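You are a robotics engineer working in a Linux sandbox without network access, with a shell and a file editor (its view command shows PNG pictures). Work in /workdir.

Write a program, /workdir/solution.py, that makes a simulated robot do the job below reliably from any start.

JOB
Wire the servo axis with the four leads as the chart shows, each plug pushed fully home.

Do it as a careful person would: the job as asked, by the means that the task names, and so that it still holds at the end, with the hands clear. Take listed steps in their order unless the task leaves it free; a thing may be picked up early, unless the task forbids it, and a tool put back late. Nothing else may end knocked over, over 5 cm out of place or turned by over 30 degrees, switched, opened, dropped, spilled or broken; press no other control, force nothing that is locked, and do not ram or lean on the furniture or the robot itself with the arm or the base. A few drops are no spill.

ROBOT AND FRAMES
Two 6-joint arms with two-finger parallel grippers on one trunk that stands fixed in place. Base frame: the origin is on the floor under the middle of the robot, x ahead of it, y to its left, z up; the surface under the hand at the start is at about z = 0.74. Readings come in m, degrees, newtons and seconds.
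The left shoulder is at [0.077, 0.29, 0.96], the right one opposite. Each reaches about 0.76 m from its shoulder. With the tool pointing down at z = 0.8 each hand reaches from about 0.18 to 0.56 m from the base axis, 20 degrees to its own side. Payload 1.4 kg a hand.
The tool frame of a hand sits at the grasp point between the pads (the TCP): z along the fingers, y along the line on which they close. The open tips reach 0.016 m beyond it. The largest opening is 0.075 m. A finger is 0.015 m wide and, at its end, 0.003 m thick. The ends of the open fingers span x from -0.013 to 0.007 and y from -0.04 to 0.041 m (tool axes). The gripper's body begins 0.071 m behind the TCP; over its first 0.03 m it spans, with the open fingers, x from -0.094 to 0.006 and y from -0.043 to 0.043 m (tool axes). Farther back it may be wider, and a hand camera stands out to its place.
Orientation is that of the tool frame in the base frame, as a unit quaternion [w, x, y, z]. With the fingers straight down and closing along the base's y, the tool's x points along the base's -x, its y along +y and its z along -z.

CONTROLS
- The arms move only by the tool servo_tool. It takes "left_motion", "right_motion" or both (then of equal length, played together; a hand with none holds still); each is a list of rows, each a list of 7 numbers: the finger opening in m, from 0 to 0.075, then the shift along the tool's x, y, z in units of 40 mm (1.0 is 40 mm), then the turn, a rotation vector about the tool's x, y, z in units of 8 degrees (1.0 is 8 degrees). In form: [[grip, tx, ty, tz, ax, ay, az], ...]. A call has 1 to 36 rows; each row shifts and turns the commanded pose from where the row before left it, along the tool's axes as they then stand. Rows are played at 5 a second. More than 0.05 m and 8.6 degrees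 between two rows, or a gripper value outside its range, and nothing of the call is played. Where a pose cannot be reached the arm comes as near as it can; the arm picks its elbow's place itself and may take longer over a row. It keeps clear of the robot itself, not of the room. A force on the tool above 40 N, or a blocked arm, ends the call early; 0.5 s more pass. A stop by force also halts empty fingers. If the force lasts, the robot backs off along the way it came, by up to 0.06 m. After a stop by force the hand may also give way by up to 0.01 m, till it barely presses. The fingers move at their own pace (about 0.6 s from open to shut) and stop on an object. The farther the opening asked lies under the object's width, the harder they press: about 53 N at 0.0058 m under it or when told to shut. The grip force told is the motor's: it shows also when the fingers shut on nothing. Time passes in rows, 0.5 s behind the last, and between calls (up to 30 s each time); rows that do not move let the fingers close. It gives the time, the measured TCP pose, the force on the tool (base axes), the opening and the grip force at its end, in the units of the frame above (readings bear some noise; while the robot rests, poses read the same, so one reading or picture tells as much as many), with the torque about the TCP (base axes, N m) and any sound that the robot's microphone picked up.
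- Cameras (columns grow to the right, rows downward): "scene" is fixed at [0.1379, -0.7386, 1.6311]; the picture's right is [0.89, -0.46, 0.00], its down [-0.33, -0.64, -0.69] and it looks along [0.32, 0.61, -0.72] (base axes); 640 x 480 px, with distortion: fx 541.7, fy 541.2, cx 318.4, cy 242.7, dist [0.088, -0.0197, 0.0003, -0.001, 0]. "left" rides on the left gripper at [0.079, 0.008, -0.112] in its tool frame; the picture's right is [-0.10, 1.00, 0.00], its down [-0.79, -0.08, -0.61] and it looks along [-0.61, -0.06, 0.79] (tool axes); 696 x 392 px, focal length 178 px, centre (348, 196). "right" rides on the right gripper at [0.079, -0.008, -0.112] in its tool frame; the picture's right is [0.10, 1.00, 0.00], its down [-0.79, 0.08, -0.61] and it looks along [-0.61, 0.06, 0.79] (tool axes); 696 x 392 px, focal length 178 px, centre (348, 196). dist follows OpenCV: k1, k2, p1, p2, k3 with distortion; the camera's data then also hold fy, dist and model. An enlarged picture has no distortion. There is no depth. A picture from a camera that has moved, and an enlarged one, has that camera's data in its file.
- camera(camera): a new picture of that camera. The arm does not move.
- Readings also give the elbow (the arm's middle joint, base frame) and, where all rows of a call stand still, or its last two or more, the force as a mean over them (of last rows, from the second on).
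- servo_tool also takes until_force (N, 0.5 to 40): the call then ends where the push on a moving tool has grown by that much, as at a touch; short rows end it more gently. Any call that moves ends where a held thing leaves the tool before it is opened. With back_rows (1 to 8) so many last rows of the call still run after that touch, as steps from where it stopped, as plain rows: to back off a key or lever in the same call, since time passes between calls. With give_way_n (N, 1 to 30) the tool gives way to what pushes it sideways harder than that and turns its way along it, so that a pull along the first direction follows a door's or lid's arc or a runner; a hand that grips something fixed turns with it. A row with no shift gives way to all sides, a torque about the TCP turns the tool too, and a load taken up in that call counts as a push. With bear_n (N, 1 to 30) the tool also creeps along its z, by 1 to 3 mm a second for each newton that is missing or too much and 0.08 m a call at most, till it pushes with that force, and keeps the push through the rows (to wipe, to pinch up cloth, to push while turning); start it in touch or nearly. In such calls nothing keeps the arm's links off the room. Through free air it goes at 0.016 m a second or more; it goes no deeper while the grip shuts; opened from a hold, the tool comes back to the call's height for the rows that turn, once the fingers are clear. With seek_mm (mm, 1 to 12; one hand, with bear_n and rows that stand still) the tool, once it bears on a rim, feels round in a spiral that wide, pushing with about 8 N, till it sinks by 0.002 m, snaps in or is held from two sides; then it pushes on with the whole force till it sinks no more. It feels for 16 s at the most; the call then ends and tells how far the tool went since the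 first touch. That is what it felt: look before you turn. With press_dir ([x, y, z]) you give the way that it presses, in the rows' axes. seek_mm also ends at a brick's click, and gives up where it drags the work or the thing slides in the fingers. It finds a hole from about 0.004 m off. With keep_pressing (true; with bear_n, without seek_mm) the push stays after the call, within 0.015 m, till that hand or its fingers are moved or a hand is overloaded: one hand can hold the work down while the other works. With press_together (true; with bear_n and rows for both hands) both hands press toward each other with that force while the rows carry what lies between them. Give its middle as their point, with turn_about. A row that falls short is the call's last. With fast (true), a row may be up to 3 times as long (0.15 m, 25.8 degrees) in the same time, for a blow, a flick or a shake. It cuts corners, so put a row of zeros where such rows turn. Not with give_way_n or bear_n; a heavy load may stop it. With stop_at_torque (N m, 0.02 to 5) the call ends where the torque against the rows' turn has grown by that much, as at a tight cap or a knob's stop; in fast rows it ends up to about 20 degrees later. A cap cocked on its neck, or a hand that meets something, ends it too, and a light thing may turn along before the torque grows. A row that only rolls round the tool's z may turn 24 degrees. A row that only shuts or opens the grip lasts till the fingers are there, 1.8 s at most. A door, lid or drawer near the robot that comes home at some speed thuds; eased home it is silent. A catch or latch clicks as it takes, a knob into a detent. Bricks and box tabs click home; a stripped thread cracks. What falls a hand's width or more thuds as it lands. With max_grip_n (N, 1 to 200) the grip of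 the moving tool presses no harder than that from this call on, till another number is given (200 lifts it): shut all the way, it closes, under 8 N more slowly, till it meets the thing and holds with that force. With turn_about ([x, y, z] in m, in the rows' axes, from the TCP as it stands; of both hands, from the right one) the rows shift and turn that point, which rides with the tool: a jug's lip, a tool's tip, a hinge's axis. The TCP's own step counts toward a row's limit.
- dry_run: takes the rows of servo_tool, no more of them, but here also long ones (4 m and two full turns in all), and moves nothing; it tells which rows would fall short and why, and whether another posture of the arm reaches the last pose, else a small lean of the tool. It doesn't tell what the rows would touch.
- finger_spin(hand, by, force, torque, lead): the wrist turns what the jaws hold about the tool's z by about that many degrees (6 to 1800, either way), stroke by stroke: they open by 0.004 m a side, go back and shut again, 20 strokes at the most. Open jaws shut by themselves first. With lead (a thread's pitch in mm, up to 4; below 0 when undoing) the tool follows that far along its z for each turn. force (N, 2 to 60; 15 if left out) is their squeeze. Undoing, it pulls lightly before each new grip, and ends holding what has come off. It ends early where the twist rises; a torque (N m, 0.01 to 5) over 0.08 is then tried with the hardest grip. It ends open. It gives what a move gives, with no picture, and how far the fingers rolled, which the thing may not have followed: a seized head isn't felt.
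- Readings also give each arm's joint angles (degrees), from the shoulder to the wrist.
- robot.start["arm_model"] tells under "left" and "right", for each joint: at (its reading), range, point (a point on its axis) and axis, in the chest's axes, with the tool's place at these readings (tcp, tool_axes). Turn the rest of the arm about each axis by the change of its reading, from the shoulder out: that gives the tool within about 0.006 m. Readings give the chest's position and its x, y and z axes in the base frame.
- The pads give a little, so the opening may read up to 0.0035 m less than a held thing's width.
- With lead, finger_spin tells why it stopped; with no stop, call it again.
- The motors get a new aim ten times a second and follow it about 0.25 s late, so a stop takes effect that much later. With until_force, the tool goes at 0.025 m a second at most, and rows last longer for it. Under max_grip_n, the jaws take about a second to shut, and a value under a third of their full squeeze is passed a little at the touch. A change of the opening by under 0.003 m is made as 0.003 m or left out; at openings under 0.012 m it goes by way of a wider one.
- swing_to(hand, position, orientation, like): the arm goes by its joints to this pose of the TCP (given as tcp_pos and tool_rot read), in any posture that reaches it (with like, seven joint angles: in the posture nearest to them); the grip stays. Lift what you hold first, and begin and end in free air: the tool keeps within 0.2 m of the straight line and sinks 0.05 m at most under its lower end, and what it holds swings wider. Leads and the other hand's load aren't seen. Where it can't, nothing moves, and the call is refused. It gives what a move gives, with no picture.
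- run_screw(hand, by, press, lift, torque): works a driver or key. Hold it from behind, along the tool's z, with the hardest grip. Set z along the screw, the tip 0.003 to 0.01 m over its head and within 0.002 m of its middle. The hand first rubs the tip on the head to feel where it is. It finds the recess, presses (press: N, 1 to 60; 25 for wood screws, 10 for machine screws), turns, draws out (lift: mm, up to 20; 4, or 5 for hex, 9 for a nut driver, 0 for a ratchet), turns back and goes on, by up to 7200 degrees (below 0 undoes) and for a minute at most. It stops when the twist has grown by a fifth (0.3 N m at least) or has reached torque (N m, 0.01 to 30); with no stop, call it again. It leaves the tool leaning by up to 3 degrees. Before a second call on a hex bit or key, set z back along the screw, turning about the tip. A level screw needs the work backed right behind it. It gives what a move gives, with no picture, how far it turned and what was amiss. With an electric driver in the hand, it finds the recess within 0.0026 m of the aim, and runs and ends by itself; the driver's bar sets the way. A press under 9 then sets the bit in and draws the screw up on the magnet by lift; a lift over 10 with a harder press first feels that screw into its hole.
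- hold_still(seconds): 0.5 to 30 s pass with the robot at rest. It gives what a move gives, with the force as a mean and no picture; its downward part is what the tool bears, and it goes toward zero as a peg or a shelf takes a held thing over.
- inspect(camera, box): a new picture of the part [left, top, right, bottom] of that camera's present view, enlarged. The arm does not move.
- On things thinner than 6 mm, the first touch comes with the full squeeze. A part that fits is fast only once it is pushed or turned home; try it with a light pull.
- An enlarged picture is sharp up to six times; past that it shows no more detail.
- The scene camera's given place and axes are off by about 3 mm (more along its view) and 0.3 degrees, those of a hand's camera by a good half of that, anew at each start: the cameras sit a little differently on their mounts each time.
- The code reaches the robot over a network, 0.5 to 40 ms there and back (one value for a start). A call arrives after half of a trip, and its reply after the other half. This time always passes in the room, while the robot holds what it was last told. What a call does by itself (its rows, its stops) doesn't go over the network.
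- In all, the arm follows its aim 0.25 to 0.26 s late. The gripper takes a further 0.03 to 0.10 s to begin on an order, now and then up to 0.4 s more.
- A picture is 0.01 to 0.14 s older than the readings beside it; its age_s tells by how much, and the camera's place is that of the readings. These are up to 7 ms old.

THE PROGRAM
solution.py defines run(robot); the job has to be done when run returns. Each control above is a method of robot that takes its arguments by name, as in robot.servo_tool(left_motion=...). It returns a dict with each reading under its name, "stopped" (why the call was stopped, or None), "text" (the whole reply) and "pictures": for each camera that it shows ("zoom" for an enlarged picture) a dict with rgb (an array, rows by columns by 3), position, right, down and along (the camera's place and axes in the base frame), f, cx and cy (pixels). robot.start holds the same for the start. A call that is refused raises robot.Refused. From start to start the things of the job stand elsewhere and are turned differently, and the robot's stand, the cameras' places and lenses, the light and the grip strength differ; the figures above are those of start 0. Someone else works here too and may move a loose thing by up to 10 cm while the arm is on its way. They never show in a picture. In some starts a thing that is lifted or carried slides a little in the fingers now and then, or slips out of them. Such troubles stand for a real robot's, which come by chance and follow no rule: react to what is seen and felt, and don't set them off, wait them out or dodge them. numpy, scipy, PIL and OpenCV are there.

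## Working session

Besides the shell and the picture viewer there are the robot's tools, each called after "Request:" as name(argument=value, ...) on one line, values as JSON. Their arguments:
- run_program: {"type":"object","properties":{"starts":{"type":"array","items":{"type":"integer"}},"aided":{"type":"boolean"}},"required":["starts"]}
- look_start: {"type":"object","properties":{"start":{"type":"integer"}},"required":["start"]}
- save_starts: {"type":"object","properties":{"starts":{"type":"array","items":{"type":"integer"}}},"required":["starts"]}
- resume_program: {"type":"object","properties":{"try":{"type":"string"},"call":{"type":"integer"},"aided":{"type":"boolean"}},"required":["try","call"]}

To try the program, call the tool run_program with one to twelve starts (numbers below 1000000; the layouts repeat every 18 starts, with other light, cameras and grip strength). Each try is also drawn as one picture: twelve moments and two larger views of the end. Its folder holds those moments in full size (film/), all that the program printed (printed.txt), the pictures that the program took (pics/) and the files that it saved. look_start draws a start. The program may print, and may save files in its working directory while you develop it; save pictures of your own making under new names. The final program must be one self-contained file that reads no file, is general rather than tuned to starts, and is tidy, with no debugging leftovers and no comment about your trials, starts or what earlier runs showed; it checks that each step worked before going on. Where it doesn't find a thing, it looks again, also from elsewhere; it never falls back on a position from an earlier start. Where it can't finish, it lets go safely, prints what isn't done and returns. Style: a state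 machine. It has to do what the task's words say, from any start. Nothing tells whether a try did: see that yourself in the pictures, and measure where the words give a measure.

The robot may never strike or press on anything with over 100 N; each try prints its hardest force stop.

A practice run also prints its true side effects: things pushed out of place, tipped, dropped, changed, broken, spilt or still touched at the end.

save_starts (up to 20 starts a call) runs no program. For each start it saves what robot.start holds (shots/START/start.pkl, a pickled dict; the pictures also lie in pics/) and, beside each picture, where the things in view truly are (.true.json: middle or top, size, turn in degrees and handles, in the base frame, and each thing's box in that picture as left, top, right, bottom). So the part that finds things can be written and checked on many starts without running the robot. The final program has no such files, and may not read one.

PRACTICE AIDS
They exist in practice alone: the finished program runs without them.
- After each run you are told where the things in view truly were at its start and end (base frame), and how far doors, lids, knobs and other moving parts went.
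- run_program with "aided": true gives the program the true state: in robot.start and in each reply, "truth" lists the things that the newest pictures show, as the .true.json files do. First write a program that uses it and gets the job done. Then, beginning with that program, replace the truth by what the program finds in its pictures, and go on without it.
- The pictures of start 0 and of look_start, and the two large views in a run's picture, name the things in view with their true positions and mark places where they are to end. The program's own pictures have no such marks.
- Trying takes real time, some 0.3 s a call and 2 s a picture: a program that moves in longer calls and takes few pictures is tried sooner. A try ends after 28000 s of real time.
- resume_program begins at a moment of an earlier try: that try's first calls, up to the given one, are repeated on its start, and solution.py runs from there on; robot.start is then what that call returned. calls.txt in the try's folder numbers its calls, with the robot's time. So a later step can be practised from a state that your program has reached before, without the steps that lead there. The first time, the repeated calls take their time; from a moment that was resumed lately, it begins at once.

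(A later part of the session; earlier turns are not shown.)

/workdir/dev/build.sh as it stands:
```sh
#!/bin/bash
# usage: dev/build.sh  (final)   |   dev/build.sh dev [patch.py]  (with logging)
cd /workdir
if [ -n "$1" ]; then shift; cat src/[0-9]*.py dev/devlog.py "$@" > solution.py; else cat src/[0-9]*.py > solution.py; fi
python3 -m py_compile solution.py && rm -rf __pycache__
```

View /workdir/runs/042_start55/film.png

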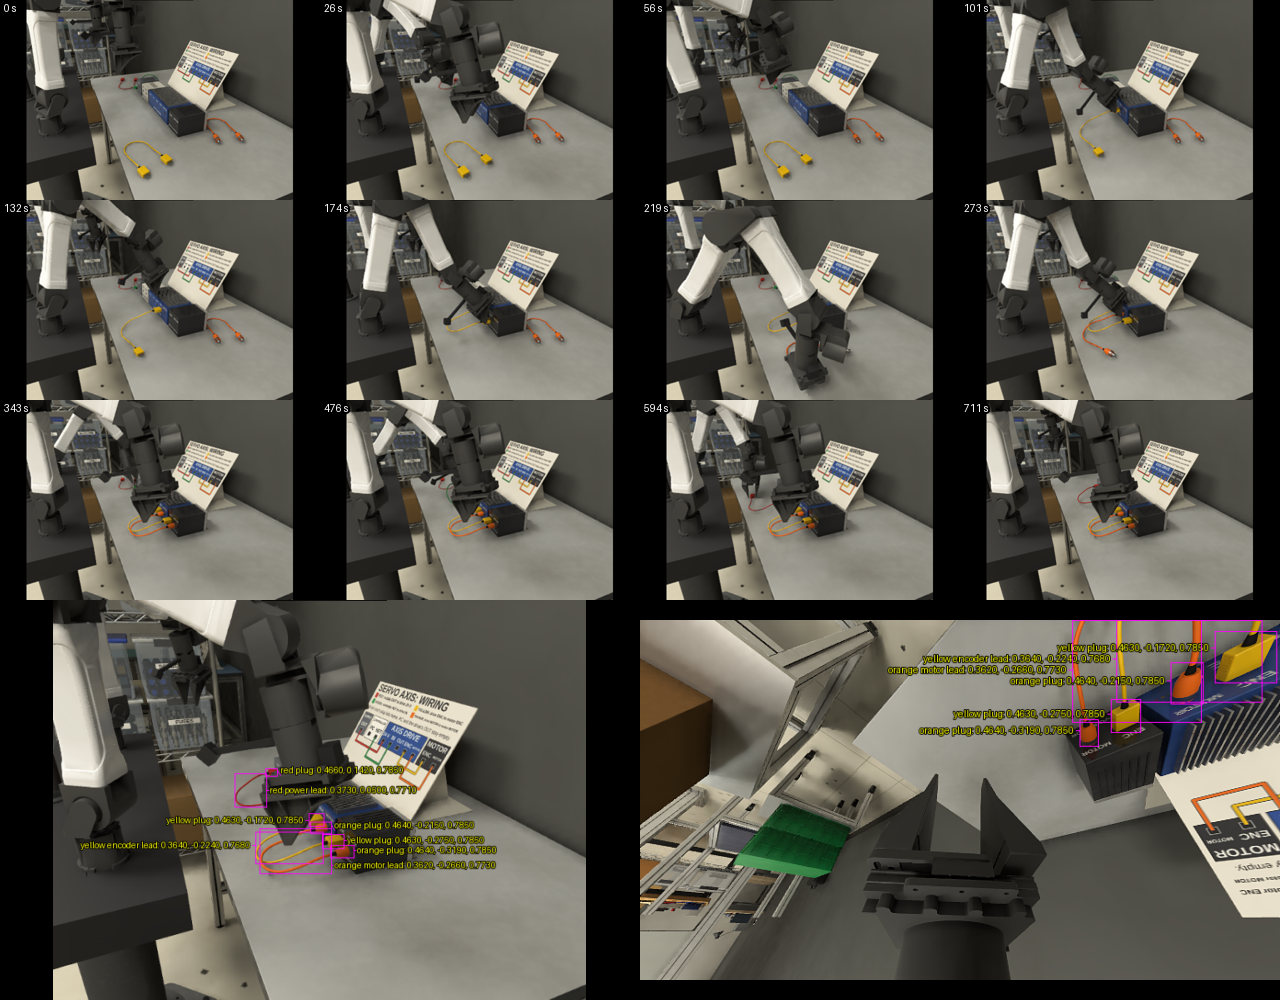

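```bash
cd /workdir; cat src/70_job.py | sed -n 420,810p
```

```text
            if seen is None and not blind:
                lost = True
                continue
            if seen is None:
                self.laid = False
                return self.missed(self.find, "the plug is not where it was")
            self.plug, (moved, on_side) = seen, upright(seen, kind)
            (distance, angle), target = gap(moved, frame), moved @ self.grasp.tool
            if (on_side != self.grasp.on_side or distance > 0.02 or angle > 20 * DEG
                    or freedom(self.room, arm, target, arm.opening) <= 0):
                if (grasp := self.plan_grasp()) is None:
                    return self.missed(self.find, "no room for the fingers")
                self.grasp = grasp
            elif blind or (distance < 0.008 and angle < 10 * DEG):
                if (not blind or self.hover(raised(target, HOVER))) and self.come_down(target):
                    return self.grip
                return self.missed(self.let_go, "the fingers did not get down")
        return self.missed(self.find, "the plug's place stays unsure")

    def hover(self, goal):
        distance, angle = gap(self.arm.aim, goal)
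        return self.go(goal, lowest=TRAVEL_Z if distance > 0.025 or angle > 30 * DEG else 0)

    def grip(self):
        """Close the fingers, lift the plug and see how it is held."""
        arm = self.arm
        if abs(arm.grip(0.0) - self.grasp.width) > 3.5 * MM:
            return self.missed(self.let_go, "the fingers did not close on the plug alone")
        self.held, self.laid, self.misfits = self.grasp.held, False, 0
        self.clutter = [place for place in self.clutter if not self.kind.covers(self.plug, place)]
        if not (arm.move(raised(arm.aim, HOVER), pace=0.012) and self.see_held()):
            return self.missed(self.let_go, "the plug did not come up")
        self.failed_grasps = []
        return self.put_down if self.towing else self.draw_out

    def let_go(self):
        """Open the fingers, draw them out the way they point, and take them up."""
        arm, self.held = self.arm, None
        arm.grip(self.grasp.opening)
        back = arm.aim @ pose([0, 0, -0.025])
        if freedom(self.room, arm, back, arm.opening) <= 0:
            back = raised(arm.aim, 0.015)
        arm.move(back, raised(back, 0.02), pace=0.012)
        if self.entered:
            return self.check
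        return self.find if self.socket.setbacks < SETBACKS else self.choose

    def draw_out(self):
        """Take the plug to the free table before the devices, round the end of their row."""
        arm, sign = self.arm, self.outward
        plug = arm.tool @ inverse(self.held)
        x, y, _ = self.on_panel(plug)
        if x > -0.03 and sign * (y - self.row_end) > 0:
            y = self.row_end + sign * max(sign * (y - self.row_end), 0.06)
            goals = (self.panel @ pose([-0.06, y, 0.02], level(heading)) @ self.held
                     for heading in (heading_of(plug) / 2, heading_of(plug), 0))
            goal = next((goal for goal in goals if freedom(self.room, arm, goal, arm.span) > 0), None)
            if goal is not None and not self.go(goal, pace=0.02, lowest=0):
                return self.setback(self.put_down if self.see_held() else self.let_go, "the lead did not follow")
        return self.carry_over if self.room_to_push() else self.put_down

    def resting_place(self):
        """Where in the panel's frame, and with what heading, the plug is best laid down.

        A plug that has to be laid down time and again goes where its lead is stretched out, to uncurl it.
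        """
        socket, twin, end = self.socket, self.socket.twin, self.row_end
        if socket is not self.due:
            places = [(np.clip(self.behind + 0.05, 0.1, 0.16), end, 0.22, 60)]
        elif self.towing:
            places = [(-0.15, end, 0.17, 90)]
        elif twin.done:
            places = [(-0.09, twin.y, 0.15, 30), (-0.07, twin.y, 0.23, 70), (-0.13, twin.y, 0.18, 45)]
        else:
            places = [(-0.08, socket.y, 0.12, 15), (-0.07, end, 0.03, 30), (0.08, end, 0.13, 0)]
        x, y, aside, heading = places[len(socket.layings) // 2 % len(places)]
        return x, y + self.outward * aside, self.outward * heading * DEG

    def is_free(self, x, y, heading):
        """Whether a plug may be laid there: within its lead's length, and beside other plugs and loops."""
        middle = carry(self.panel @ pose([x, y, -SOCKET_HEIGHT], level(heading)), self.kind.middle)
        low, high = sorted((y, y - 0.08 * np.sin(heading)))
        loops = [sorted((socket.y, socket.twin.y)) for socket in self.sockets if socket.done and socket.twin.done]
        return (all(high < right - 0.045 or low > left + 0.045 for right, left in loops)
                and all(math.dist(middle, place) > 0.045 for place in self.clutter)
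                and not (self.socket.twin.done and math.hypot(x, y - self.socket.twin.y) > 0.26))

    def grounded(self, tool):
        """The pose straight under the tool's in which the plug or an open finger all but touches the table."""
        lowest = np.r_[self.load, [[0, side * self.grasp.opening / 2, 0.016] for side in (-1, 1)]]
        return raised(tool, TABLE_Z + MM - carry(tool, lowest)[:, 2].min())

    def layings(self):
        """Ways to lay the held plug down, best first: the place, the plug's pose and the tool's pose."""
        arm, kind, best = self.arm, self.kind, self.resting_place()
        rolls = np.radians((55, -55) if self.grasp.on_side else (0, 15, -15)) * (-1) ** len(self.socket.layings)
        turns = np.arange(45, 151, 15) * DEG - abs(best[2]) if self.grasp.backward else np.arange(-60, 91, 30) * DEG
        choices = grid(np.arange(-0.06, 0.05, 0.02), np.arange(-0.12, 0.13, 0.04), turns, rolls)
        choices = sorted(choices, key=lambda choice: np.sum(
            np.abs(choice - (0, 0, 0, rolls[0])) / (0.02, 0.05, 40 * DEG, np.ptp(rolls) / 3)))
        tilt = -np.arcsin(self.held[2, 0])
        hand = self.held @ pose(axes=turn([0, tilt - np.clip(tilt, -15 * DEG, 46 * DEG), 0]))
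        for again in [Grasp(kind, False, tilt) for tilt in (46, 10) if not self.towing] + [None]:
            for *change, roll in choices:
                place = best + np.multiply(change, (1, 1, self.outward))
                if again and any(math.hypot(*(place - old) * (1, 1, 0.06)) < 0.035 for old in self.socket.layings[-2:]):
                    continue
                flat = self.panel @ pose([*place[:2], kind.height / 2 - SOCKET_HEIGHT], level(place[2]))
                goal = self.grounded(flat @ pose(axes=level(0, 0, roll)) @ hand)
                if (self.is_free(*place) and freedom(self.room, arm, goal, self.grasp.opening) > 0.3
                        and (again is None or freedom(self.room, arm, flat @ again.tool, again.opening) > 0.8)):
                    yield place, flat, goal

    def put_down(self):
        """Lay the plug flat on the free table, where it can be taken again from behind."""
        arm = self.arm
        for _, (place, flat, goal) in zip(range(6), self.layings()):
            if self.go(raised(goal, 0.025), pace=0.025, lowest=TRAVEL_Z - 0.04):
                arm.move(raised(arm.aim, goal[2, 3] - arm.tool[2, 3]), pace=0.008)
                self.plug, self.laid = flat, not self.towing
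                if self.towing:
                    self.socket.tows += self.socket is self.due
                    self.socket.put_aside |= self.socket is not self.due
                    return self.let_go
                self.socket.layings.append(place)
                if len(self.socket.layings) > 4:
                    return self.setback(self.shift_grip, "the plug had to be laid down again")
                return self.shift_grip
            if arm.reading("grip_width") < self.grasp.width / 2:
                break
        if freedom(self.room, arm, self.grounded(arm.aim), self.grasp.opening) > 0:
            self.go(self.grounded(arm.aim), lowest=0, pace=0.01)
        return self.setback(self.let_go, "the plug did not get to the free table")

    def shift_grip(self):
        """Swing the hand behind the plug, with the fingers so little apart that its lead cannot turn it.

        A lead that rises behind the plug is pushed by the hand and spoils the grip; a steeper hand clears it.
        """
        tilt = 33 if len(self.socket.layings) % 3 != 1 and self.grasp.direct and not well_held(self.held, 40) else 46
        arm, grasp = self.arm, Grasp(self.kind, False, tilt, play=3)
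        plug = arm.tool @ inverse(self.held)
        plug = pose([*plug[:2, 3], self.plug[2, 3]], level(heading_of(plug)))
        if (self.grasp.on_side or self.grasp.backward or self.misfits or self.socket.setbacks >= SETBACKS
                or arm is not self.socket.plugger or freedom(self.room, arm, plug @ grasp.tool, grasp.opening) <= 0):
            return self.let_go
        arm.grip(grasp.opening)
        self.held, self.grasp, self.plug = None, Grasp(self.kind, False, tilt), plug
        target = plug @ grasp.tool
        if not (arm.move(arm.aim @ inverse(arm.tool) @ target, pace=0.02) and arm.settle(target, 1.5 * MM, 3)):
            return self.setback(self.let_go, "the hand did not get behind the plug")
        return self.grip

    def plan_pinch(self, root):
        """A place on the cable and a way to take it: near the plug, or else farthest from the root."""
        def rank(spot):
            if self.plug is None:
                return -math.dist(spot[:3, 3], root)
            return abs(math.dist(spot[:3, 3], carry(self.plug, [-self.kind.length, 0, 0])) - 0.04)

        pinches = [grasp for grasp in Grasp.all(CABLE, False) if not grasp.direct and grasp.cost < 5.5]
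        for spot in sorted(self.cables, key=rank):
            spot[2, 3] = TABLE_Z + CABLE.height / 2
            x, y, _ = carry(inverse(self.panel), spot[:3, 3])
            if (x > TABLE_FRONT + 0.012 and self.outward * (y - ROW_MIDDLE) > -0.12
                    and all(math.dist(spot[:3, 3], old) > 0.02 for old in [root, *self.failed_pinches])
                    and (grasp := best_grasp(self.room, self.arm, spot, pinches, least=0.7))):
                return spot, grasp
        return None, None

    def drag(self):
        """Where no plug can be taken, pinch the cable."""
        arm, self.towing, self.laid = self.arm, not self.socket.twin.done, False
        goal = carry(self.panel, [*self.resting_place()[:2], -SOCKET_HEIGHT])
        spot, grasp = self.plan_pinch(goal if self.towing else self.pivot)
        if grasp is None:
            self.failed_pinches, self.failed_grasps = [], []
            return self.setback(self.find, "no cable to take hold of")
        self.grasp, arm.opening, place = grasp, grasp.opening, spot[:3, 3]
        self.failed_pinches.append(place)
        if not self.hover(raised(spot @ grasp.tool, HOVER)):
            return self.setback(self.drag, "no way to the cable")
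        near = Ground(arm.look(place, 3), self.kind, self.room, place, 0.0, MM, CABLE.height).cable_spots()
        shift = min((each[:3, 3] - place for each in near), key=np.linalg.norm, default=np.zeros(3))
        target = pose(shift) @ spot @ grasp.tool
        if not (freedom(self.room, arm, target, arm.opening) > 0 and self.come_down(target)
                and 1.2 * MM < arm.grip(0.0) < 0.01):
            return self.setback(self.let_go, "the fingers did not close on the cable")
        return self.haul

    def haul(self):
        """Draw the pinched cable toward the free table.

        A lead that is plugged in at one end is lifted and swung round that end, which also lands a hanging plug.
        """
        arm, angle = self.arm, 0.0
        place, goal = carry(arm.aim, [0, 0, 0.016]), carry(self.panel, [*self.resting_place()[:2], 0])
        if self.towing:
            way = (goal - place) * (1, 1, 0)
            way *= min(1, 0.1 / np.linalg.norm(way))
        else:
            now, then = ((point - self.pivot) * (1, 1, 0) for point in (place, goal))
            way = then * max(1, np.linalg.norm(now) / np.linalg.norm(then)) - now
            angle = np.arctan2(np.cross(now, then)[2], now @ then)
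        for share, turning in product((1, 0.7, 0.4), (1, 0.5, 0)):
            end = raised(pose(place + share * way, level(share * turning * angle)) @ pose(-place) @ arm.aim, 0.012)
            if freedom(self.room, arm, end, arm.opening) > 0:
                if self.go(end, lowest=end[2, 3] if self.towing else TRAVEL_Z, pace=0.01, until_force=12):
                    self.failed_pinches, self.failed_grasps = [], []
                break
        return self.let_go

    # ---- states: plugging in

    def room_to_push(self):
        """How deep the hand, as it holds the plug, has room to push it in; 0 if that is too little.

        Where the lead keeps spoiling the grip, part of the way will do: in the socket the plug can be taken better.
        """
        def has_room(depth):
            return freedom(self.room, self.arm, self.home @ pose([depth - self.kind.nose, 0, 0]) @ self.held,
                           self.grasp.parting) > 0

        if not (self.arm is self.socket.plugger and self.grasp.direct and well_held(self.held) and has_room(-STANDOFF)):
            return 0
        return next(filter(has_room, [self.kind.nose] + [5 * MM] * (len(self.socket.layings) > 1)), 0)

    def carry_over(self):
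        """Bring the plug before its socket."""
        goal = self.home @ pose([-self.kind.nose - STANDOFF, 0, 0]) @ self.held
        if not self.go(goal, pace=0.02, lowest=TRAVEL_Z - 0.02):
            return self.setback(self.put_down if self.see_held() else self.let_go, "the plug did not get to the socket")
        return self.align

    def hand_for(self, tip):
        """The tool's pose that holds the plug straight with its tip at that place in the socket's frame."""
        return self.mouth @ pose(np.subtract(tip, [self.kind.nose, 0, 0])) @ self.held

    def pressing(self, forces):
        """Rows that press the plug, where it is, with these forces in the socket's axes."""
        forces = [self.mouth[:3, :3] @ (force if np.ndim(force) else [force, 0, 0]) for force in forces]
        return self.arm.pressing(self.anchor, forces, carry(self.anchor @ inverse(self.held), [0, 0, 0]))

    def peck(self, anchor):
        """Run the plug up to the pose in one even move, lean on it lightly, and see where its tip is."""
        arm, axis = self.arm, self.mouth[:3, 0]
        rows = [arm.aim] if self.anchor is None else self.pressing([TOUCH / 2, 0])
        self.anchor = anchor
        start = pose(-RUN_UP * axis) @ anchor
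        rows += line(rows[-1], start, pace=0.008) + line(start, anchor, pace=0.003)
        arm.play(rows + self.pressing(TOUCH * np.array([0, 0.25, 0.5, 0.75, 1, 1, 1])))
        return self.see_mouth(6)

    def align(self):
        """Look at the plug in the hand and at the socket before it."""
        if not self.see_held():
            return self.setback(self.let_go, "the plug has slipped out")
        self.entered = False
        if self.misfits >= 2 or self.socket.setbacks >= SETBACKS:
            return self.setback(self.put_down, "the plug has to be taken anew")
        if not self.room_to_push():
            return self.setback(self.put_down, "the plug has slid in the fingers")
        if self.see_mouth(15) is None:
            return self.setback(self.put_down, "the socket cannot be made out")
        return self.enter

    def enter(self):
        """Touch the panel above the socket to learn its depth, then try for the mouth till the nose sinks in."""
        self.anchor, self.entered, aim = None, True, np.array([2 * MM, 0, 9 * MM])
        tip = self.peck(self.hand_for(aim))
        if tip is None or abs(tip[0]) > 8 * MM:
            return self.setback(self.back_off, "the panel is not where it was seen")
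        sight = carry(self.held @ self.arm.mount, [0, 0, 0])
        self.held = pose(tip[0] * sight / sight[0]) @ self.held
        tip -= tip[0] * sight / sight[0]
        spots = grid(2, *[np.arange(-4, 4.1, 0.5)] * 2) * MM
        odds = 1 / (1 + (spots[:, 1] / (0.8 * MM)) ** 2 + (spots[:, 2] / (1.3 * MM)) ** 2) ** 2
        for attempt in range(PECKS):
            step = (aim - tip) * (0, 1, 1) * (0.6 if attempt else 1) + spots[np.argmax(odds)] - aim
            aim = spots[np.argmax(odds)]
            tip = self.peck(pose(self.mouth[:3, :3] @ step) @ self.anchor)
            if tip is None:
                break
            if tip[0] > 0.9 * MM:
                self.anchor = self.hand_for(tip * (1, 0.5, 0.5))
                return self.push
            odds *= 1 - 0.8 * np.exp(-np.sum((spots - tip)[:, 1:] ** 2, axis=1) / (1.2 * MM) ** 2)
        self.misfits += 1
        return self.setback(self.back_off, "the nose did not go in")

    def push(self):
        """Push harder and harder, wiggling the plug so that it does not bind, till it snaps home.

        The hand rides up under the push, so the push slants down, the more the higher the hand is seen to be.
        """
        slant, first = np.array([1, 0, -0.2]), None
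        self.link.heard("snap")
        for force in PUSHES:
            ramp = [step * slant for step in np.arange(TOUCH, force, 4.5)]
            sway, angles = (3.5, np.arange(24) * 15 * DEG) if force < 15 else (2.5, np.arange(12) * 30 * DEG)
            wiggle = [force * slant + sway * np.array([0, np.sin(2 * angle), np.sin(3 * angle)]) for angle in angles]
            played = self.arm.play(self.pressing(ramp + wiggle + [force * slant] + ramp[::-1] + [TOUCH * slant] * 2))
            tip = self.see_mouth(8 if played else 20)
            if tip is None:
                break
            self.anchor = self.hand_for(tip * (1, 0.3, 0.3))
            if self.link.heard("snap") or (force > 20 and tip[0] > self.kind.nose - 0.8 * MM):
                return self.release
            if 0 < self.room_to_push() <= min(tip[0], 5 * MM):
                return self.release
            if not played or (force > 10 and tip[0] < 2 * MM):
                break
            first = tip if first is None else first
            slant = np.clip(slant - (tip - first) * (0, 0.08, 0.12) / MM, (1, -0.25, -0.6), (1, 0.25, 0))
        return self.setback(self.back_off, "the plug did not snap home")

    def back_off(self):
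        """Draw the plug back from the panel for another try; if it sticks in the socket, leave it there."""
        self.misfits += 1
        self.arm.play(self.pressing([TOUCH / 2, 0, -3, -6, -9, -9, -9, -6]))
        tip = self.see_mouth(20)
        if tip is not None and tip[0] > 3 * MM and math.hypot(*tip[1:]) < 4 * MM:
            self.anchor = self.hand_for(tip * (1, 0.3, 0.3))
            return self.release
        self.arm.move(self.hand_for([-STANDOFF, 0, 0]), pace=0.012)
        return self.align

    def release(self):
        """Open the fingers and draw them back and up."""
        arm = self.arm
        arm.play(self.pressing([TOUCH, 10, 12, 12, 12, 8, 4, 2, 1]))
        arm.grip(self.grasp.parting)
        self.held = None
        arm.move(pose(-0.02 * self.panel[:3, 0]) @ raised(self.anchor, 0.05), pace=0.01)
        return self.check

    def check(self):
        """Look whether the plug sits right against the panel. One that was pressed in again may sag a little."""
        socket, kind, self.entered = self.socket, self.kind, False
        half = np.array([kind.width, kind.height]) / 2 + MM
        self.room.put(socket.name, self.home, (-kind.length - 0.01, *-half), (0, *half))
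        proud = self.see_seat()
        if proud is None:
            socket.done = True
            return self.setback(self.check, "the socket cannot be made out")
        socket.done = socket.checked = proud < socket.allowance
        if socket.done:
            return self.choose
        self.room.drop(socket.name)
        if proud > kind.nose + 2 * MM:
            return self.setback(self.choose, "the plug has come out")
        socket.allowance = 1.4 * MM if proud < 2 * MM else socket.allowance
        return self.setback(self.regrip, "the plug is not fully home")

    def regrip(self):
        """Take hold again of a plug that stands out of its socket."""
        self.use(self.socket.plugger)
        arm, self.grasp, self.towing, self.entered = self.arm, Grasp(self.kind, False, 46, play=10), False, True
        arm.opening, target = self.grasp.opening, self.plug @ self.grasp.tool
        if (not (self.hover(raised(target, HOVER)) and self.come_down(target))
                or abs(arm.grip(0.0) - self.grasp.width) > 3.5 * MM):
            return self.setback(self.let_go, "the fingers did not close on the plug")
        self.held, self.anchor, standing = self.grasp.held, arm.tool, inverse(self.mouth) @ self.plug
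        if self.see_mouth(15) is None:
            return self.setback(self.let_go, "the socket cannot be made out")
        self.held = guided = inverse(self.mouth @ standing) @ arm.tool
        self.see_held()
        distance, angle = gap(inverse(self.held), inverse(guided))
        if distance > 3 * MM or angle > 7 * DEG:
            self.held = guided
        return self.push

    def finish(self):
        """Take the hands away."""
        for self.arm in self.arms:
            self.park()
        return self.report

    def report(self):
        """Say what is not done."""
        if not self.sockets:
            print("Not done: no lead is plugged in.")
        for socket in self.sockets:
            if not socket.checked:
                print(f"Not done: the {socket.kind.name} lead was not seen home in {socket.name}.")
        return None


def run(robot):
    Wiring(robot).run()
```

```bash
cd /workdir; dev/build.sh; grep -c truth solution.py; wc -l solution.py; md5sum solution.py; cp solution.py dev/final_043.py
```

```text
0
1984 solution.py
960147b87a26af9e5f5d8e7dfee30c0e  solution.py
```

Request:
run_program(starts=[400,401,402,403,404,405,406,407,408,409,410,411])

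```text
start 400: the program ran to its end; ended at 708 s after 356 calls; force stops 0; side effects: none; picture: runs/043_start400/film.png
truly, at the start (base frame, m): red power lead middle [0.612, 0.357, 0.744]; red plug middle [0.636, 0.466, 0.748], turned -36.0 degrees; red plug middle [0.709, 0.414, 0.748], turned -36.0 degrees; green network lead middle [0.422, 0.212, 0.743]; green plug middle [0.403, 0.324, 0.747], turned -13.0 degrees; green plug middle [0.491, 0.303, 0.747], turned -16.0 degrees; yellow encoder lead middle [0.408, -0.4, 0.744]; yellow plug middle [0.335, -0.49, 0.747], turned 170.0 degrees; yellow plug middle [0.424, -0.506, 0.747], turned 170.0 degrees; orange motor lead middle [0.544, -0.318, 0.745]; orange plug middle [0.438, -0.373, 0.75], turned 162.0 degrees; orange plug middle [0.525, -0.399, 0.75], turned 163.0 degrees
truly, at the end (base frame, m): red power lead middle [0.373, 0.099, 0.772]; red plug middle [0.466, 0.192, 0.785], turned -90.0 degrees; green network lead middle [0.366, 0.018, 0.768]; green plug middle [0.467, 0.072, 0.785], turned -90.0 degrees; green plug middle [0.467, -0.036, 0.785], turned -90.0 degrees; yellow encoder lead middle [0.364, -0.165, 0.767]; yellow plug middle [0.463, -0.225, 0.785], turned -90.0 degrees; yellow plug middle [0.463, -0.122, 0.785], turned -90.0 degrees; orange motor lead middle [0.378, -0.182, 0.779]; orange plug middle [0.464, -0.269, 0.785], turned -90.0 degrees; orange plug middle [0.464, -0.165, 0.785], turned -90.0 degrees

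start 401: the program ran to its end; ended at 832 s after 427 calls; force stops 0; side effects: none; picture: runs/043_start401/film.png
truly, at the start (base frame, m): red power lead middle [0.553, 0.36, 0.744]; red plug middle [0.443, 0.406, 0.748], turned 22.0 degrees; red plug middle [0.526, 0.44, 0.748], turned 22.0 degrees; green network lead middle [0.534, 0.463, 0.743]; green plug middle [0.442, 0.53, 0.747], turned 31.0 degrees; green plug middle [0.519, 0.576, 0.747], turned 31.0 degrees; yellow encoder lead middle [0.42, -0.144, 0.743]; yellow plug middle [0.375, -0.246, 0.747], turned -180.0 degrees; yellow plug middle [0.465, -0.246, 0.747], turned 180.0 degrees; orange motor lead middle [0.574, -0.223, 0.745]; orange plug middle [0.536, -0.318, 0.75], turned -176.0 degrees; orange plug middle [0.626, -0.311, 0.75], turned -176.0 degrees
truly, at the end (base frame, m): red power lead middle [0.38, 0.183, 0.771]; red plug middle [0.466, 0.292, 0.785], turned -91.0 degrees; red plug middle [0.466, 0.107, 0.785], turned -90.0 degrees; green network lead middle [0.367, 0.118, 0.765]; green plug middle [0.468, 0.172, 0.785], turned -90.0 degrees; green plug middle [0.467, 0.064, 0.785], turned -90.0 degrees; yellow encoder lead middle [0.364, -0.073, 0.768]; yellow plug middle [0.463, -0.125, 0.785], turned -90.0 degrees; yellow plug middle [0.463, -0.022, 0.785], turned -90.0 degrees; orange motor lead middle [0.372, -0.117, 0.774]; orange plug middle [0.464, -0.169, 0.785], turned -91.0 degrees; orange plug middle [0.464, -0.065, 0.785], turned -90.0 degrees
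drive MOTOR: the plug is not fully home.
drive MOTOR: the plug did not snap home.
controller NET: the plug is not fully home.

start 402: the program ran to its end; ended at 740 s after 373 calls; force stops 0; side effects: none; picture: runs/043_start402/film.png
truly, at the start (base frame, m): red power lead middle [0.718, 0.327, 0.744]; red plug middle [0.634, 0.402, 0.748], turned 24.0 degrees; red plug middle [0.716, 0.439, 0.748], turned 24.0 degrees; green network lead middle [0.416, 0.248, 0.743]; green plug middle [0.359, 0.346, 0.747], turned 7.0 degrees; green plug middle [0.448, 0.356, 0.747], turned 7.0 degrees; yellow encoder lead middle [0.427, -0.399, 0.743]; yellow plug middle [0.354, -0.483, 0.747], turned 163.0 degrees; yellow plug middle [0.44, -0.509, 0.747], turned 163.0 degrees; orange motor lead middle [0.646, -0.301, 0.746]; orange plug middle [0.664, -0.365, 0.75], turned -165.0 degrees; orange plug middle [0.751, -0.341, 0.75], turned -165.0 degrees
truly, at the end (base frame, m): red power lead middle [0.373, 0.099, 0.772]; red plug middle [0.466, 0.192, 0.785], turned -90.0 degrees; red plug middle [0.466, 0.007, 0.785], turned -90.0 degrees; green network lead middle [0.366, 0.018, 0.767]; green plug middle [0.468, 0.072, 0.785], turned -90.0 degrees; green plug middle [0.467, -0.036, 0.785], turned -90.0 degrees; yellow encoder lead middle [0.365, -0.174, 0.765]; yellow plug middle [0.463, -0.225, 0.785], turned -90.0 degrees; yellow plug middle [0.463, -0.122, 0.785], turned -90.0 degrees; orange motor lead middle [0.394, -0.26, 0.775]; orange plug middle [0.464, -0.269, 0.785], turned -90.0 degrees; orange plug middle [0.464, -0.165, 0.785], turned -90.0 degrees
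drive MOTOR: no plug to take hold of.
drive MOTOR: no way to the cable.
drive 24 V: no room for the fingers.
drive 24 V: no room for the fingers.

start 403: the program ran to its end; ended at 685 s after 344 calls; force stops 0; side effects: none; picture: runs/043_start403/film.png
truly, at the start (base frame, m): red plug middle [0.685, 0.253, 0.748], turned -33.0 degrees; green network lead middle [0.342, 0.194, 0.743]; green plug middle [0.331, 0.307, 0.747], turned -18.0 degrees; green plug middle [0.416, 0.28, 0.747], turned -17.0 degrees; yellow encoder lead middle [0.398, -0.256, 0.743]; yellow plug middle [0.32, -0.336, 0.747], turned 159.0 degrees; yellow plug middle [0.404, -0.368, 0.747], turned 159.0 degrees; orange motor lead middle [0.604, -0.346, 0.745]; orange plug middle [0.584, -0.454, 0.75], turned -170.0 degrees; orange plug middle [0.672, -0.438, 0.75], turned -170.0 degrees
truly, at the end (base frame, m): red power lead middle [0.387, 0.112, 0.778]; red plug middle [0.466, 0.192, 0.785], turned -90.0 degrees; green network lead middle [0.366, 0.018, 0.768]; green plug middle [0.467, 0.072, 0.785], turned -90.0 degrees; green plug middle [0.467, -0.036, 0.785], turned -90.0 degrees; yellow encoder lead middle [0.364, -0.174, 0.77]; yellow plug middle [0.463, -0.225, 0.785], turned -90.0 degrees; yellow plug middle [0.463, -0.122, 0.785], turned -90.0 degrees; orange motor lead middle [0.363, -0.222, 0.774]; orange plug middle [0.464, -0.269, 0.785], turned -90.0 degrees; orange plug middle [0.464, -0.165, 0.785], turned -90.0 degrees

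start 404: the program ran to its end; ended at 879 s after 463 calls; force stops 1, the hardest at 40 N; side effects: none; picture: runs/043_start404/film.png
truly, at the start (base frame, m): red power lead middle [0.552, 0.244, 0.746]; red plug middle [0.451, 0.288, 0.748], turned 3.0 degrees; red plug middle [0.541, 0.293, 0.748], turned 3.0 degrees; green network lead middle [0.476, 0.289, 0.743]; green plug middle [0.439, 0.39, 0.747], turned 1.0 degrees; green plug middle [0.529, 0.392, 0.747], turned 1.0 degrees; yellow encoder lead middle [0.394, -0.368, 0.743]; yellow plug middle [0.34, -0.466, 0.747], turned 175.0 degrees; yellow plug middle [0.429, -0.474, 0.747], turned 175.0 degrees; orange motor lead middle [0.634, -0.313, 0.745]; orange plug middle [0.658, -0.39, 0.75], turned -158.0 degrees; orange plug middle [0.742, -0.356, 0.75], turned -158.0 degrees
truly, at the end (base frame, m): red power lead middle [0.436, 0.078, 0.77]; red plug middle [0.516, 0.192, 0.785], turned -89.0 degrees; red plug middle [0.516, 0.007, 0.785], turned -90.0 degrees; green network lead middle [0.419, 0.028, 0.763]; green plug middle [0.517, 0.072, 0.785], turned -90.0 degrees; green plug middle [0.517, -0.036, 0.785], turned -90.0 degrees; yellow encoder lead middle [0.414, -0.174, 0.767]; yellow plug middle [0.513, -0.225, 0.785], turned -90.0 degrees; yellow plug middle [0.513, -0.122, 0.785], turned -90.0 degrees; orange motor lead middle [0.43, -0.252, 0.774]; orange plug middle [0.514, -0.269, 0.785], turned -90.0 degrees; orange plug middle [0.513, -0.165, 0.785], turned -91.0 degrees
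drive MOTOR: no plug to take hold of.
supply OUT: the fingers did not close on the plug alone.
supply OUT: the plug has slid in the fingers.
supply OUT: the fingers did not close on the plug alone.
supply OUT: the fingers did not close on the plug alone.
supply OUT: the plug had to be laid down again.
supply OUT: the plug is not fully home.

start 405: the program ran to its end; ended at 1171 s after 618 calls; force stops 0; side effects: none; picture: runs/043_start405/film.png
truly, at the start (base frame, m): red power lead middle [0.601, 0.341, 0.744]; red plug middle [0.532, 0.429, 0.748], turned 14.0 degrees; red plug middle [0.619, 0.451, 0.748], turned 14.0 degrees; green network lead middle [0.412, 0.292, 0.743]; green plug middle [0.323, 0.362, 0.747], turned 28.0 degrees; green plug middle [0.402, 0.405, 0.747], turned 28.0 degrees; yellow encoder lead middle [0.376, -0.241, 0.743]; yellow plug middle [0.365, -0.352, 0.747], turned -162.0 degrees; yellow plug middle [0.451, -0.324, 0.747], turned -162.0 degrees; orange motor lead middle [0.565, -0.348, 0.745]; orange plug middle [0.54, -0.457, 0.75], turned -169.0 degrees; orange plug middle [0.628, -0.441, 0.75], turned -170.0 degrees
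truly, at the end (base frame, m): red power lead middle [0.373, 0.1, 0.773]; red plug middle [0.466, 0.192, 0.785], turned -90.0 degrees; red plug middle [0.466, 0.007, 0.786], turned -91.0 degrees; green network lead middle [0.366, 0.018, 0.768]; green plug middle [0.467, 0.072, 0.785], turned -90.0 degrees; green plug middle [0.467, -0.036, 0.785], turned -90.0 degrees; yellow encoder lead middle [0.367, -0.19, 0.773]; yellow plug middle [0.463, -0.225, 0.785], turned -90.0 degrees; yellow plug middle [0.463, -0.122, 0.785], turned -89.0 degrees; orange motor lead middle [0.384, -0.239, 0.775]; orange plug middle [0.462, -0.166, 0.785], turned -87.0 degrees; orange plug middle [0.464, -0.269, 0.785], turned -90.0 degrees
drive MOTOR: the plug has slipped out.
drive MOTOR: the plug is not fully home.
drive MOTOR: the plug is not fully home.
drive MOTOR: the plug is not fully home.
drive MOTOR: the plug is not fully home.
motor MOTOR: no plug to take hold of.
motor MOTOR: the fingers did not close on the cable.
motor MOTOR: no plug to take hold of.
motor MOTOR: no cable to take hold of.
motor MOTOR: no plug to take hold of.
motor MOTOR: the fingers did not close on the cable.
motor MOTOR: no plug to take hold of.
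motor MOTOR: no plug to take hold of.
motor MOTOR: the fingers did not close on the cable.
motor MOTOR: no plug to take hold of.
motor MOTOR: no plug to take hold of.
drive ENC: the plug is not fully home.

start 406: the program ran to its end; ended at 705 s after 359 calls; force stops 0; side effects: none; picture: runs/043_start406/film.png
truly, at the start (base frame, m): red power lead middle [0.5, 0.399, 0.744]; red plug middle [0.512, 0.51, 0.748], turned -30.0 degrees; red plug middle [0.59, 0.465, 0.748], turned -30.0 degrees; green network lead middle [0.317, 0.257, 0.743]; green plug middle [0.292, 0.367, 0.747], turned -10.0 degrees; green plug middle [0.38, 0.351, 0.747], turned -10.0 degrees; yellow encoder lead middle [0.416, -0.233, 0.743]; yellow plug middle [0.393, -0.342, 0.747], turned -168.0 degrees; yellow plug middle [0.481, -0.324, 0.747], turned -168.0 degrees; orange motor lead middle [0.54, -0.354, 0.745]; orange plug middle [0.515, -0.467, 0.75], turned -166.0 degrees; orange plug middle [0.603, -0.445, 0.75], turned -166.0 degrees
truly, at the end (base frame, m): red power lead middle [0.373, 0.149, 0.771]; red plug middle [0.466, 0.242, 0.785], turned -90.0 degrees; red plug middle [0.466, 0.057, 0.785], turned -90.0 degrees; green network lead middle [0.366, 0.068, 0.767]; green plug middle [0.468, 0.122, 0.785], turned -90.0 degrees; green plug middle [0.468, 0.014, 0.785], turned -90.0 degrees; yellow encoder lead middle [0.363, -0.123, 0.77]; yellow plug middle [0.463, -0.175, 0.785], turned -91.0 degrees; yellow plug middle [0.463, -0.072, 0.785], turned -90.0 degrees; orange motor lead middle [0.362, -0.16, 0.775]; orange plug middle [0.464, -0.219, 0.785], turned -91.0 degrees; orange plug middle [0.464, -0.115, 0.785], turned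 -90.0 degrees

start 407: the program ran to its end; ended at 708 s after 361 calls; force stops 0; side effects: none; picture: runs/043_start407/film.png
truly, at the start (base frame, m): red power lead middle [0.632, 0.349, 0.744]; red plug middle [0.646, 0.46, 0.748], turned -31.0 degrees; red plug middle [0.723, 0.413, 0.748], turned -31.0 degrees; green network lead middle [0.379, 0.282, 0.743]; green plug middle [0.328, 0.384, 0.747], turned 3.0 degrees; green plug middle [0.418, 0.389, 0.747], turned 3.0 degrees; yellow encoder lead middle [0.429, -0.33, 0.743]; yellow plug middle [0.371, -0.426, 0.747], turned 173.0 degrees; yellow plug middle [0.46, -0.437, 0.747], turned 173.0 degrees; orange motor lead middle [0.567, -0.295, 0.75]; orange plug middle [0.551, -0.362, 0.75], turned -158.0 degrees; orange plug middle [0.634, -0.328, 0.75], turned -157.0 degrees
truly, at the end (base frame, m): red power lead middle [0.373, 0.1, 0.771]; red plug middle [0.466, 0.192, 0.785], turned -90.0 degrees; red plug middle [0.466, 0.007, 0.785], turned -90.0 degrees; green network lead middle [0.366, 0.018, 0.767]; green plug middle [0.467, 0.072, 0.785], turned -90.0 degrees; green plug middle [0.467, -0.036, 0.785], turned -90.0 degrees; yellow encoder lead middle [0.366, -0.175, 0.763]; yellow plug middle [0.463, -0.225, 0.785], turned -90.0 degrees; yellow plug middle [0.463, -0.122, 0.785], turned -90.0 degrees; orange motor lead middle [0.402, -0.213, 0.779]; orange plug middle [0.464, -0.269, 0.785], turned -90.0 degrees; orange plug middle [0.464, -0.165, 0.785], turned -90.0 degrees

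start 408: the program ran to its end; ended at 736 s after 376 calls; force stops 0; side effects: none; picture: runs/043_start408/film.png
truly, at the start (base frame, m): red power lead middle [0.58, 0.269, 0.744]; red plug middle [0.544, 0.352, 0.748], turned 10.0 degrees; red plug middle [0.633, 0.367, 0.748], turned 10.0 degrees; green network lead middle [0.386, 0.233, 0.743]; green plug middle [0.338, 0.336, 0.747], turned 1.0 degrees; green plug middle [0.428, 0.338, 0.747], turned 2.0 degrees; yellow encoder lead middle [0.567, -0.419, 0.743]; yellow plug middle [0.47, -0.473, 0.747], turned 143.0 degrees; yellow plug middle [0.542, -0.527, 0.747], turned 143.0 degrees; orange motor lead middle [0.664, -0.387, 0.745]; orange plug middle [0.632, -0.492, 0.75], turned -177.0 degrees; orange plug middle [0.722, -0.487, 0.75], turned -177.0 degrees
truly, at the end (base frame, m): red power lead middle [0.379, 0.111, 0.774]; red plug middle [0.466, 0.192, 0.785], turned -90.0 degrees; red plug middle [0.466, 0.007, 0.786], turned -91.0 degrees; green network lead middle [0.366, 0.018, 0.768]; green plug middle [0.467, 0.072, 0.785], turned -90.0 degrees; green plug middle [0.468, -0.036, 0.785], turned -90.0 degrees; yellow encoder lead middle [0.364, -0.174, 0.77]; yellow plug middle [0.463, -0.225, 0.785], turned -90.0 degrees; yellow plug middle [0.463, -0.122, 0.785], turned -90.0 degrees; orange motor lead middle [0.362, -0.222, 0.774]; orange plug middle [0.464, -0.269, 0.785], turned -90.0 degrees; orange plug middle [0.464, -0.165, 0.785], turned -90.0 degrees
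supply OUT: the plug has slid in the fingers.

start 409: the program ran to its end; ended at 728 s after 381 calls; force stops 0; side effects: none; picture: runs/043_start409/film.png
truly, at the start (base frame, m): red power lead middle [0.615, 0.282, 0.744]; red plug middle [0.59, 0.391, 0.748], turned -10.0 degrees; red plug middle [0.678, 0.375, 0.748], turned -10.0 degrees; green network lead middle [0.432, 0.124, 0.743]; green plug middle [0.371, 0.214, 0.747], turned 15.0 degrees; green plug middle [0.458, 0.238, 0.747], turned 15.0 degrees; yellow encoder lead middle [0.408, -0.369, 0.743]; yellow plug middle [0.403, -0.48, 0.747], turned -159.0 degrees; yellow plug middle [0.487, -0.447, 0.747], turned -159.0 degrees; orange motor lead middle [0.575, -0.342, 0.745]; orange plug middle [0.557, -0.396, 0.75], turned -172.0 degrees; orange plug middle [0.646, -0.383, 0.75], turned -173.0 degrees
truly, at the end (base frame, m): red power lead middle [0.373, 0.049, 0.771]; red plug middle [0.466, 0.142, 0.785], turned -90.0 degrees; red plug middle [0.466, -0.043, 0.785], turned -90.0 degrees; green network lead middle [0.367, -0.023, 0.767]; green plug middle [0.468, 0.022, 0.785], turned -90.0 degrees; green plug middle [0.467, -0.086, 0.785], turned -90.0 degrees; yellow encoder lead middle [0.364, -0.224, 0.767]; yellow plug middle [0.463, -0.275, 0.785], turned -90.0 degrees; yellow plug middle [0.463, -0.172, 0.785], turned -89.0 degrees; orange motor lead middle [0.409, -0.289, 0.782]; orange plug middle [0.464, -0.319, 0.785], turned -90.0 degrees; orange plug middle [0.464, -0.215, 0.785], turned -90.0 degrees
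drive MOTOR: the fingers did not get down.
drive 24 V: the fingers did not close on the plug alone.

start 410: the program ran to its end; ended at 835 s after 427 calls; force stops 0; side effects: none; picture: runs/043_start410/film.png
truly, at the start (base frame, m): red power lead middle [0.624, 0.253, 0.754]; red plug middle [0.522, 0.308, 0.748], turned 30.0 degrees; red plug middle [0.6, 0.353, 0.748], turned 30.0 degrees; green network lead middle [0.524, 0.321, 0.743]; green plug middle [0.477, 0.424, 0.747], turned 1.0 degrees; green plug middle [0.567, 0.426, 0.747], turned 1.0 degrees; yellow encoder lead middle [0.539, -0.427, 0.743]; yellow plug middle [0.462, -0.508, 0.747], turned 160.0 degrees; yellow plug middle [0.546, -0.539, 0.747], turned 160.0 degrees; orange motor lead middle [0.577, -0.315, 0.745]; orange plug middle [0.551, -0.408, 0.75], turned -166.0 degrees; orange plug middle [0.638, -0.386, 0.75], turned -166.0 degrees
truly, at the end (base frame, m): red power lead middle [0.373, 0.092, 0.782]; red plug middle [0.466, 0.192, 0.785], turned -90.0 degrees; red plug middle [0.466, 0.007, 0.786], turned -91.0 degrees; green network lead middle [0.366, 0.019, 0.768]; green plug middle [0.467, 0.072, 0.785], turned -92.0 degrees; green plug middle [0.467, -0.036, 0.785], turned -90.0 degrees; yellow encoder lead middle [0.364, -0.174, 0.769]; yellow plug middle [0.463, -0.225, 0.785], turned -90.0 degrees; yellow plug middle [0.463, -0.122, 0.785], turned -90.0 degrees; orange motor lead middle [0.38, -0.212, 0.776]; orange plug middle [0.464, -0.269, 0.785], turned -90.0 degrees; orange plug middle [0.464, -0.165, 0.785], turned -90.0 degrees
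drive MOTOR: the plug has slid in the fingers.

start 411: the program ran to its end; ended at 854 s after 446 calls; force stops 1, the hardest at 40 N; side effects: none; picture: runs/043_start411/film.png
truly, at the start (base frame, m): red plug middle [0.601, 0.37, 0.748], turned -18.0 degrees; red plug middle [0.687, 0.342, 0.748], turned -18.0 degrees; green network lead middle [0.379, 0.235, 0.743]; green plug middle [0.298, 0.315, 0.747], turned 22.0 degrees; green plug middle [0.382, 0.348, 0.747], turned 22.0 degrees; yellow encoder lead middle [0.457, -0.404, 0.743]; yellow plug middle [0.425, -0.51, 0.747], turned -173.0 degrees; yellow plug middle [0.514, -0.5, 0.747], turned -173.0 degrees; orange motor lead middle [0.576, -0.313, 0.749]; orange plug middle [0.563, -0.411, 0.75], turned -150.0 degrees; orange plug middle [0.641, -0.366, 0.75], turned -150.0 degrees
truly, at the end (base frame, m): red power lead middle [0.376, 0.107, 0.771]; red plug middle [0.466, 0.192, 0.785], turned -90.0 degrees; red plug middle [0.466, 0.007, 0.785], turned -90.0 degrees; green network lead middle [0.367, 0.019, 0.767]; green plug middle [0.468, 0.072, 0.785], turned -90.0 degrees; green plug middle [0.467, -0.036, 0.785], turned -91.0 degrees; yellow encoder lead middle [0.364, -0.172, 0.766]; yellow plug middle [0.463, -0.224, 0.785], turned -92.0 degrees; yellow plug middle [0.463, -0.122, 0.785], turned -90.0 degrees; orange motor lead middle [0.385, -0.2, 0.785]; orange plug middle [0.464, -0.269, 0.785], turned -91.0 degrees; orange plug middle [0.464, -0.165, 0.785], turned -90.0 degrees
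drive 24 V: no room for the fingers.
drive 24 V: the plug is not where it was.
drive 24 V: the fingers did not get down.
drive 24 V: no plug to take hold of.
drive 24 V: the fingers did not close on the plug alone.
drive 24 V: the plug has slid in the fingers.
```

```bash
cd /workdir; ls runs/043_start405 | head; ls runs/043_start405/pics | wc -l; cat runs/043_start405/printed.txt; head -5 runs/043_start405/calls.txt; grep -c . runs/043_start405/calls.txt
```

```text
calls.txt
film
film.png
pics
printed.txt
solution.py
488
drive MOTOR: the plug has slipped out.
drive MOTOR: the plug is not fully home.
drive MOTOR: the plug is not fully home.
drive MOTOR: the plug is not fully home.
drive MOTOR: the plug is not fully home.
motor MOTOR: no plug to take hold of.
motor MOTOR: the fingers did not close on the cable.
motor MOTOR: no plug to take hold of.
motor MOTOR: no cable to take hold of.
motor MOTOR: no plug to take hold of.
motor MOTOR: the fingers did not close on the cable.
motor MOTOR: no plug to take hold of.
motor MOTOR: no plug to take hold of.
motor MOTOR: the fingers did not close on the cable.
motor MOTOR: no plug to take hold of.
motor MOTOR: no plug to take hold of.
drive ENC: the plug is not fully home.
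1 3.2 s servo_tool
2 6.4 s servo_tool
3 8.2 s servo_tool
4 12.7 s servo_tool
5 12.8 s inspect
618
```

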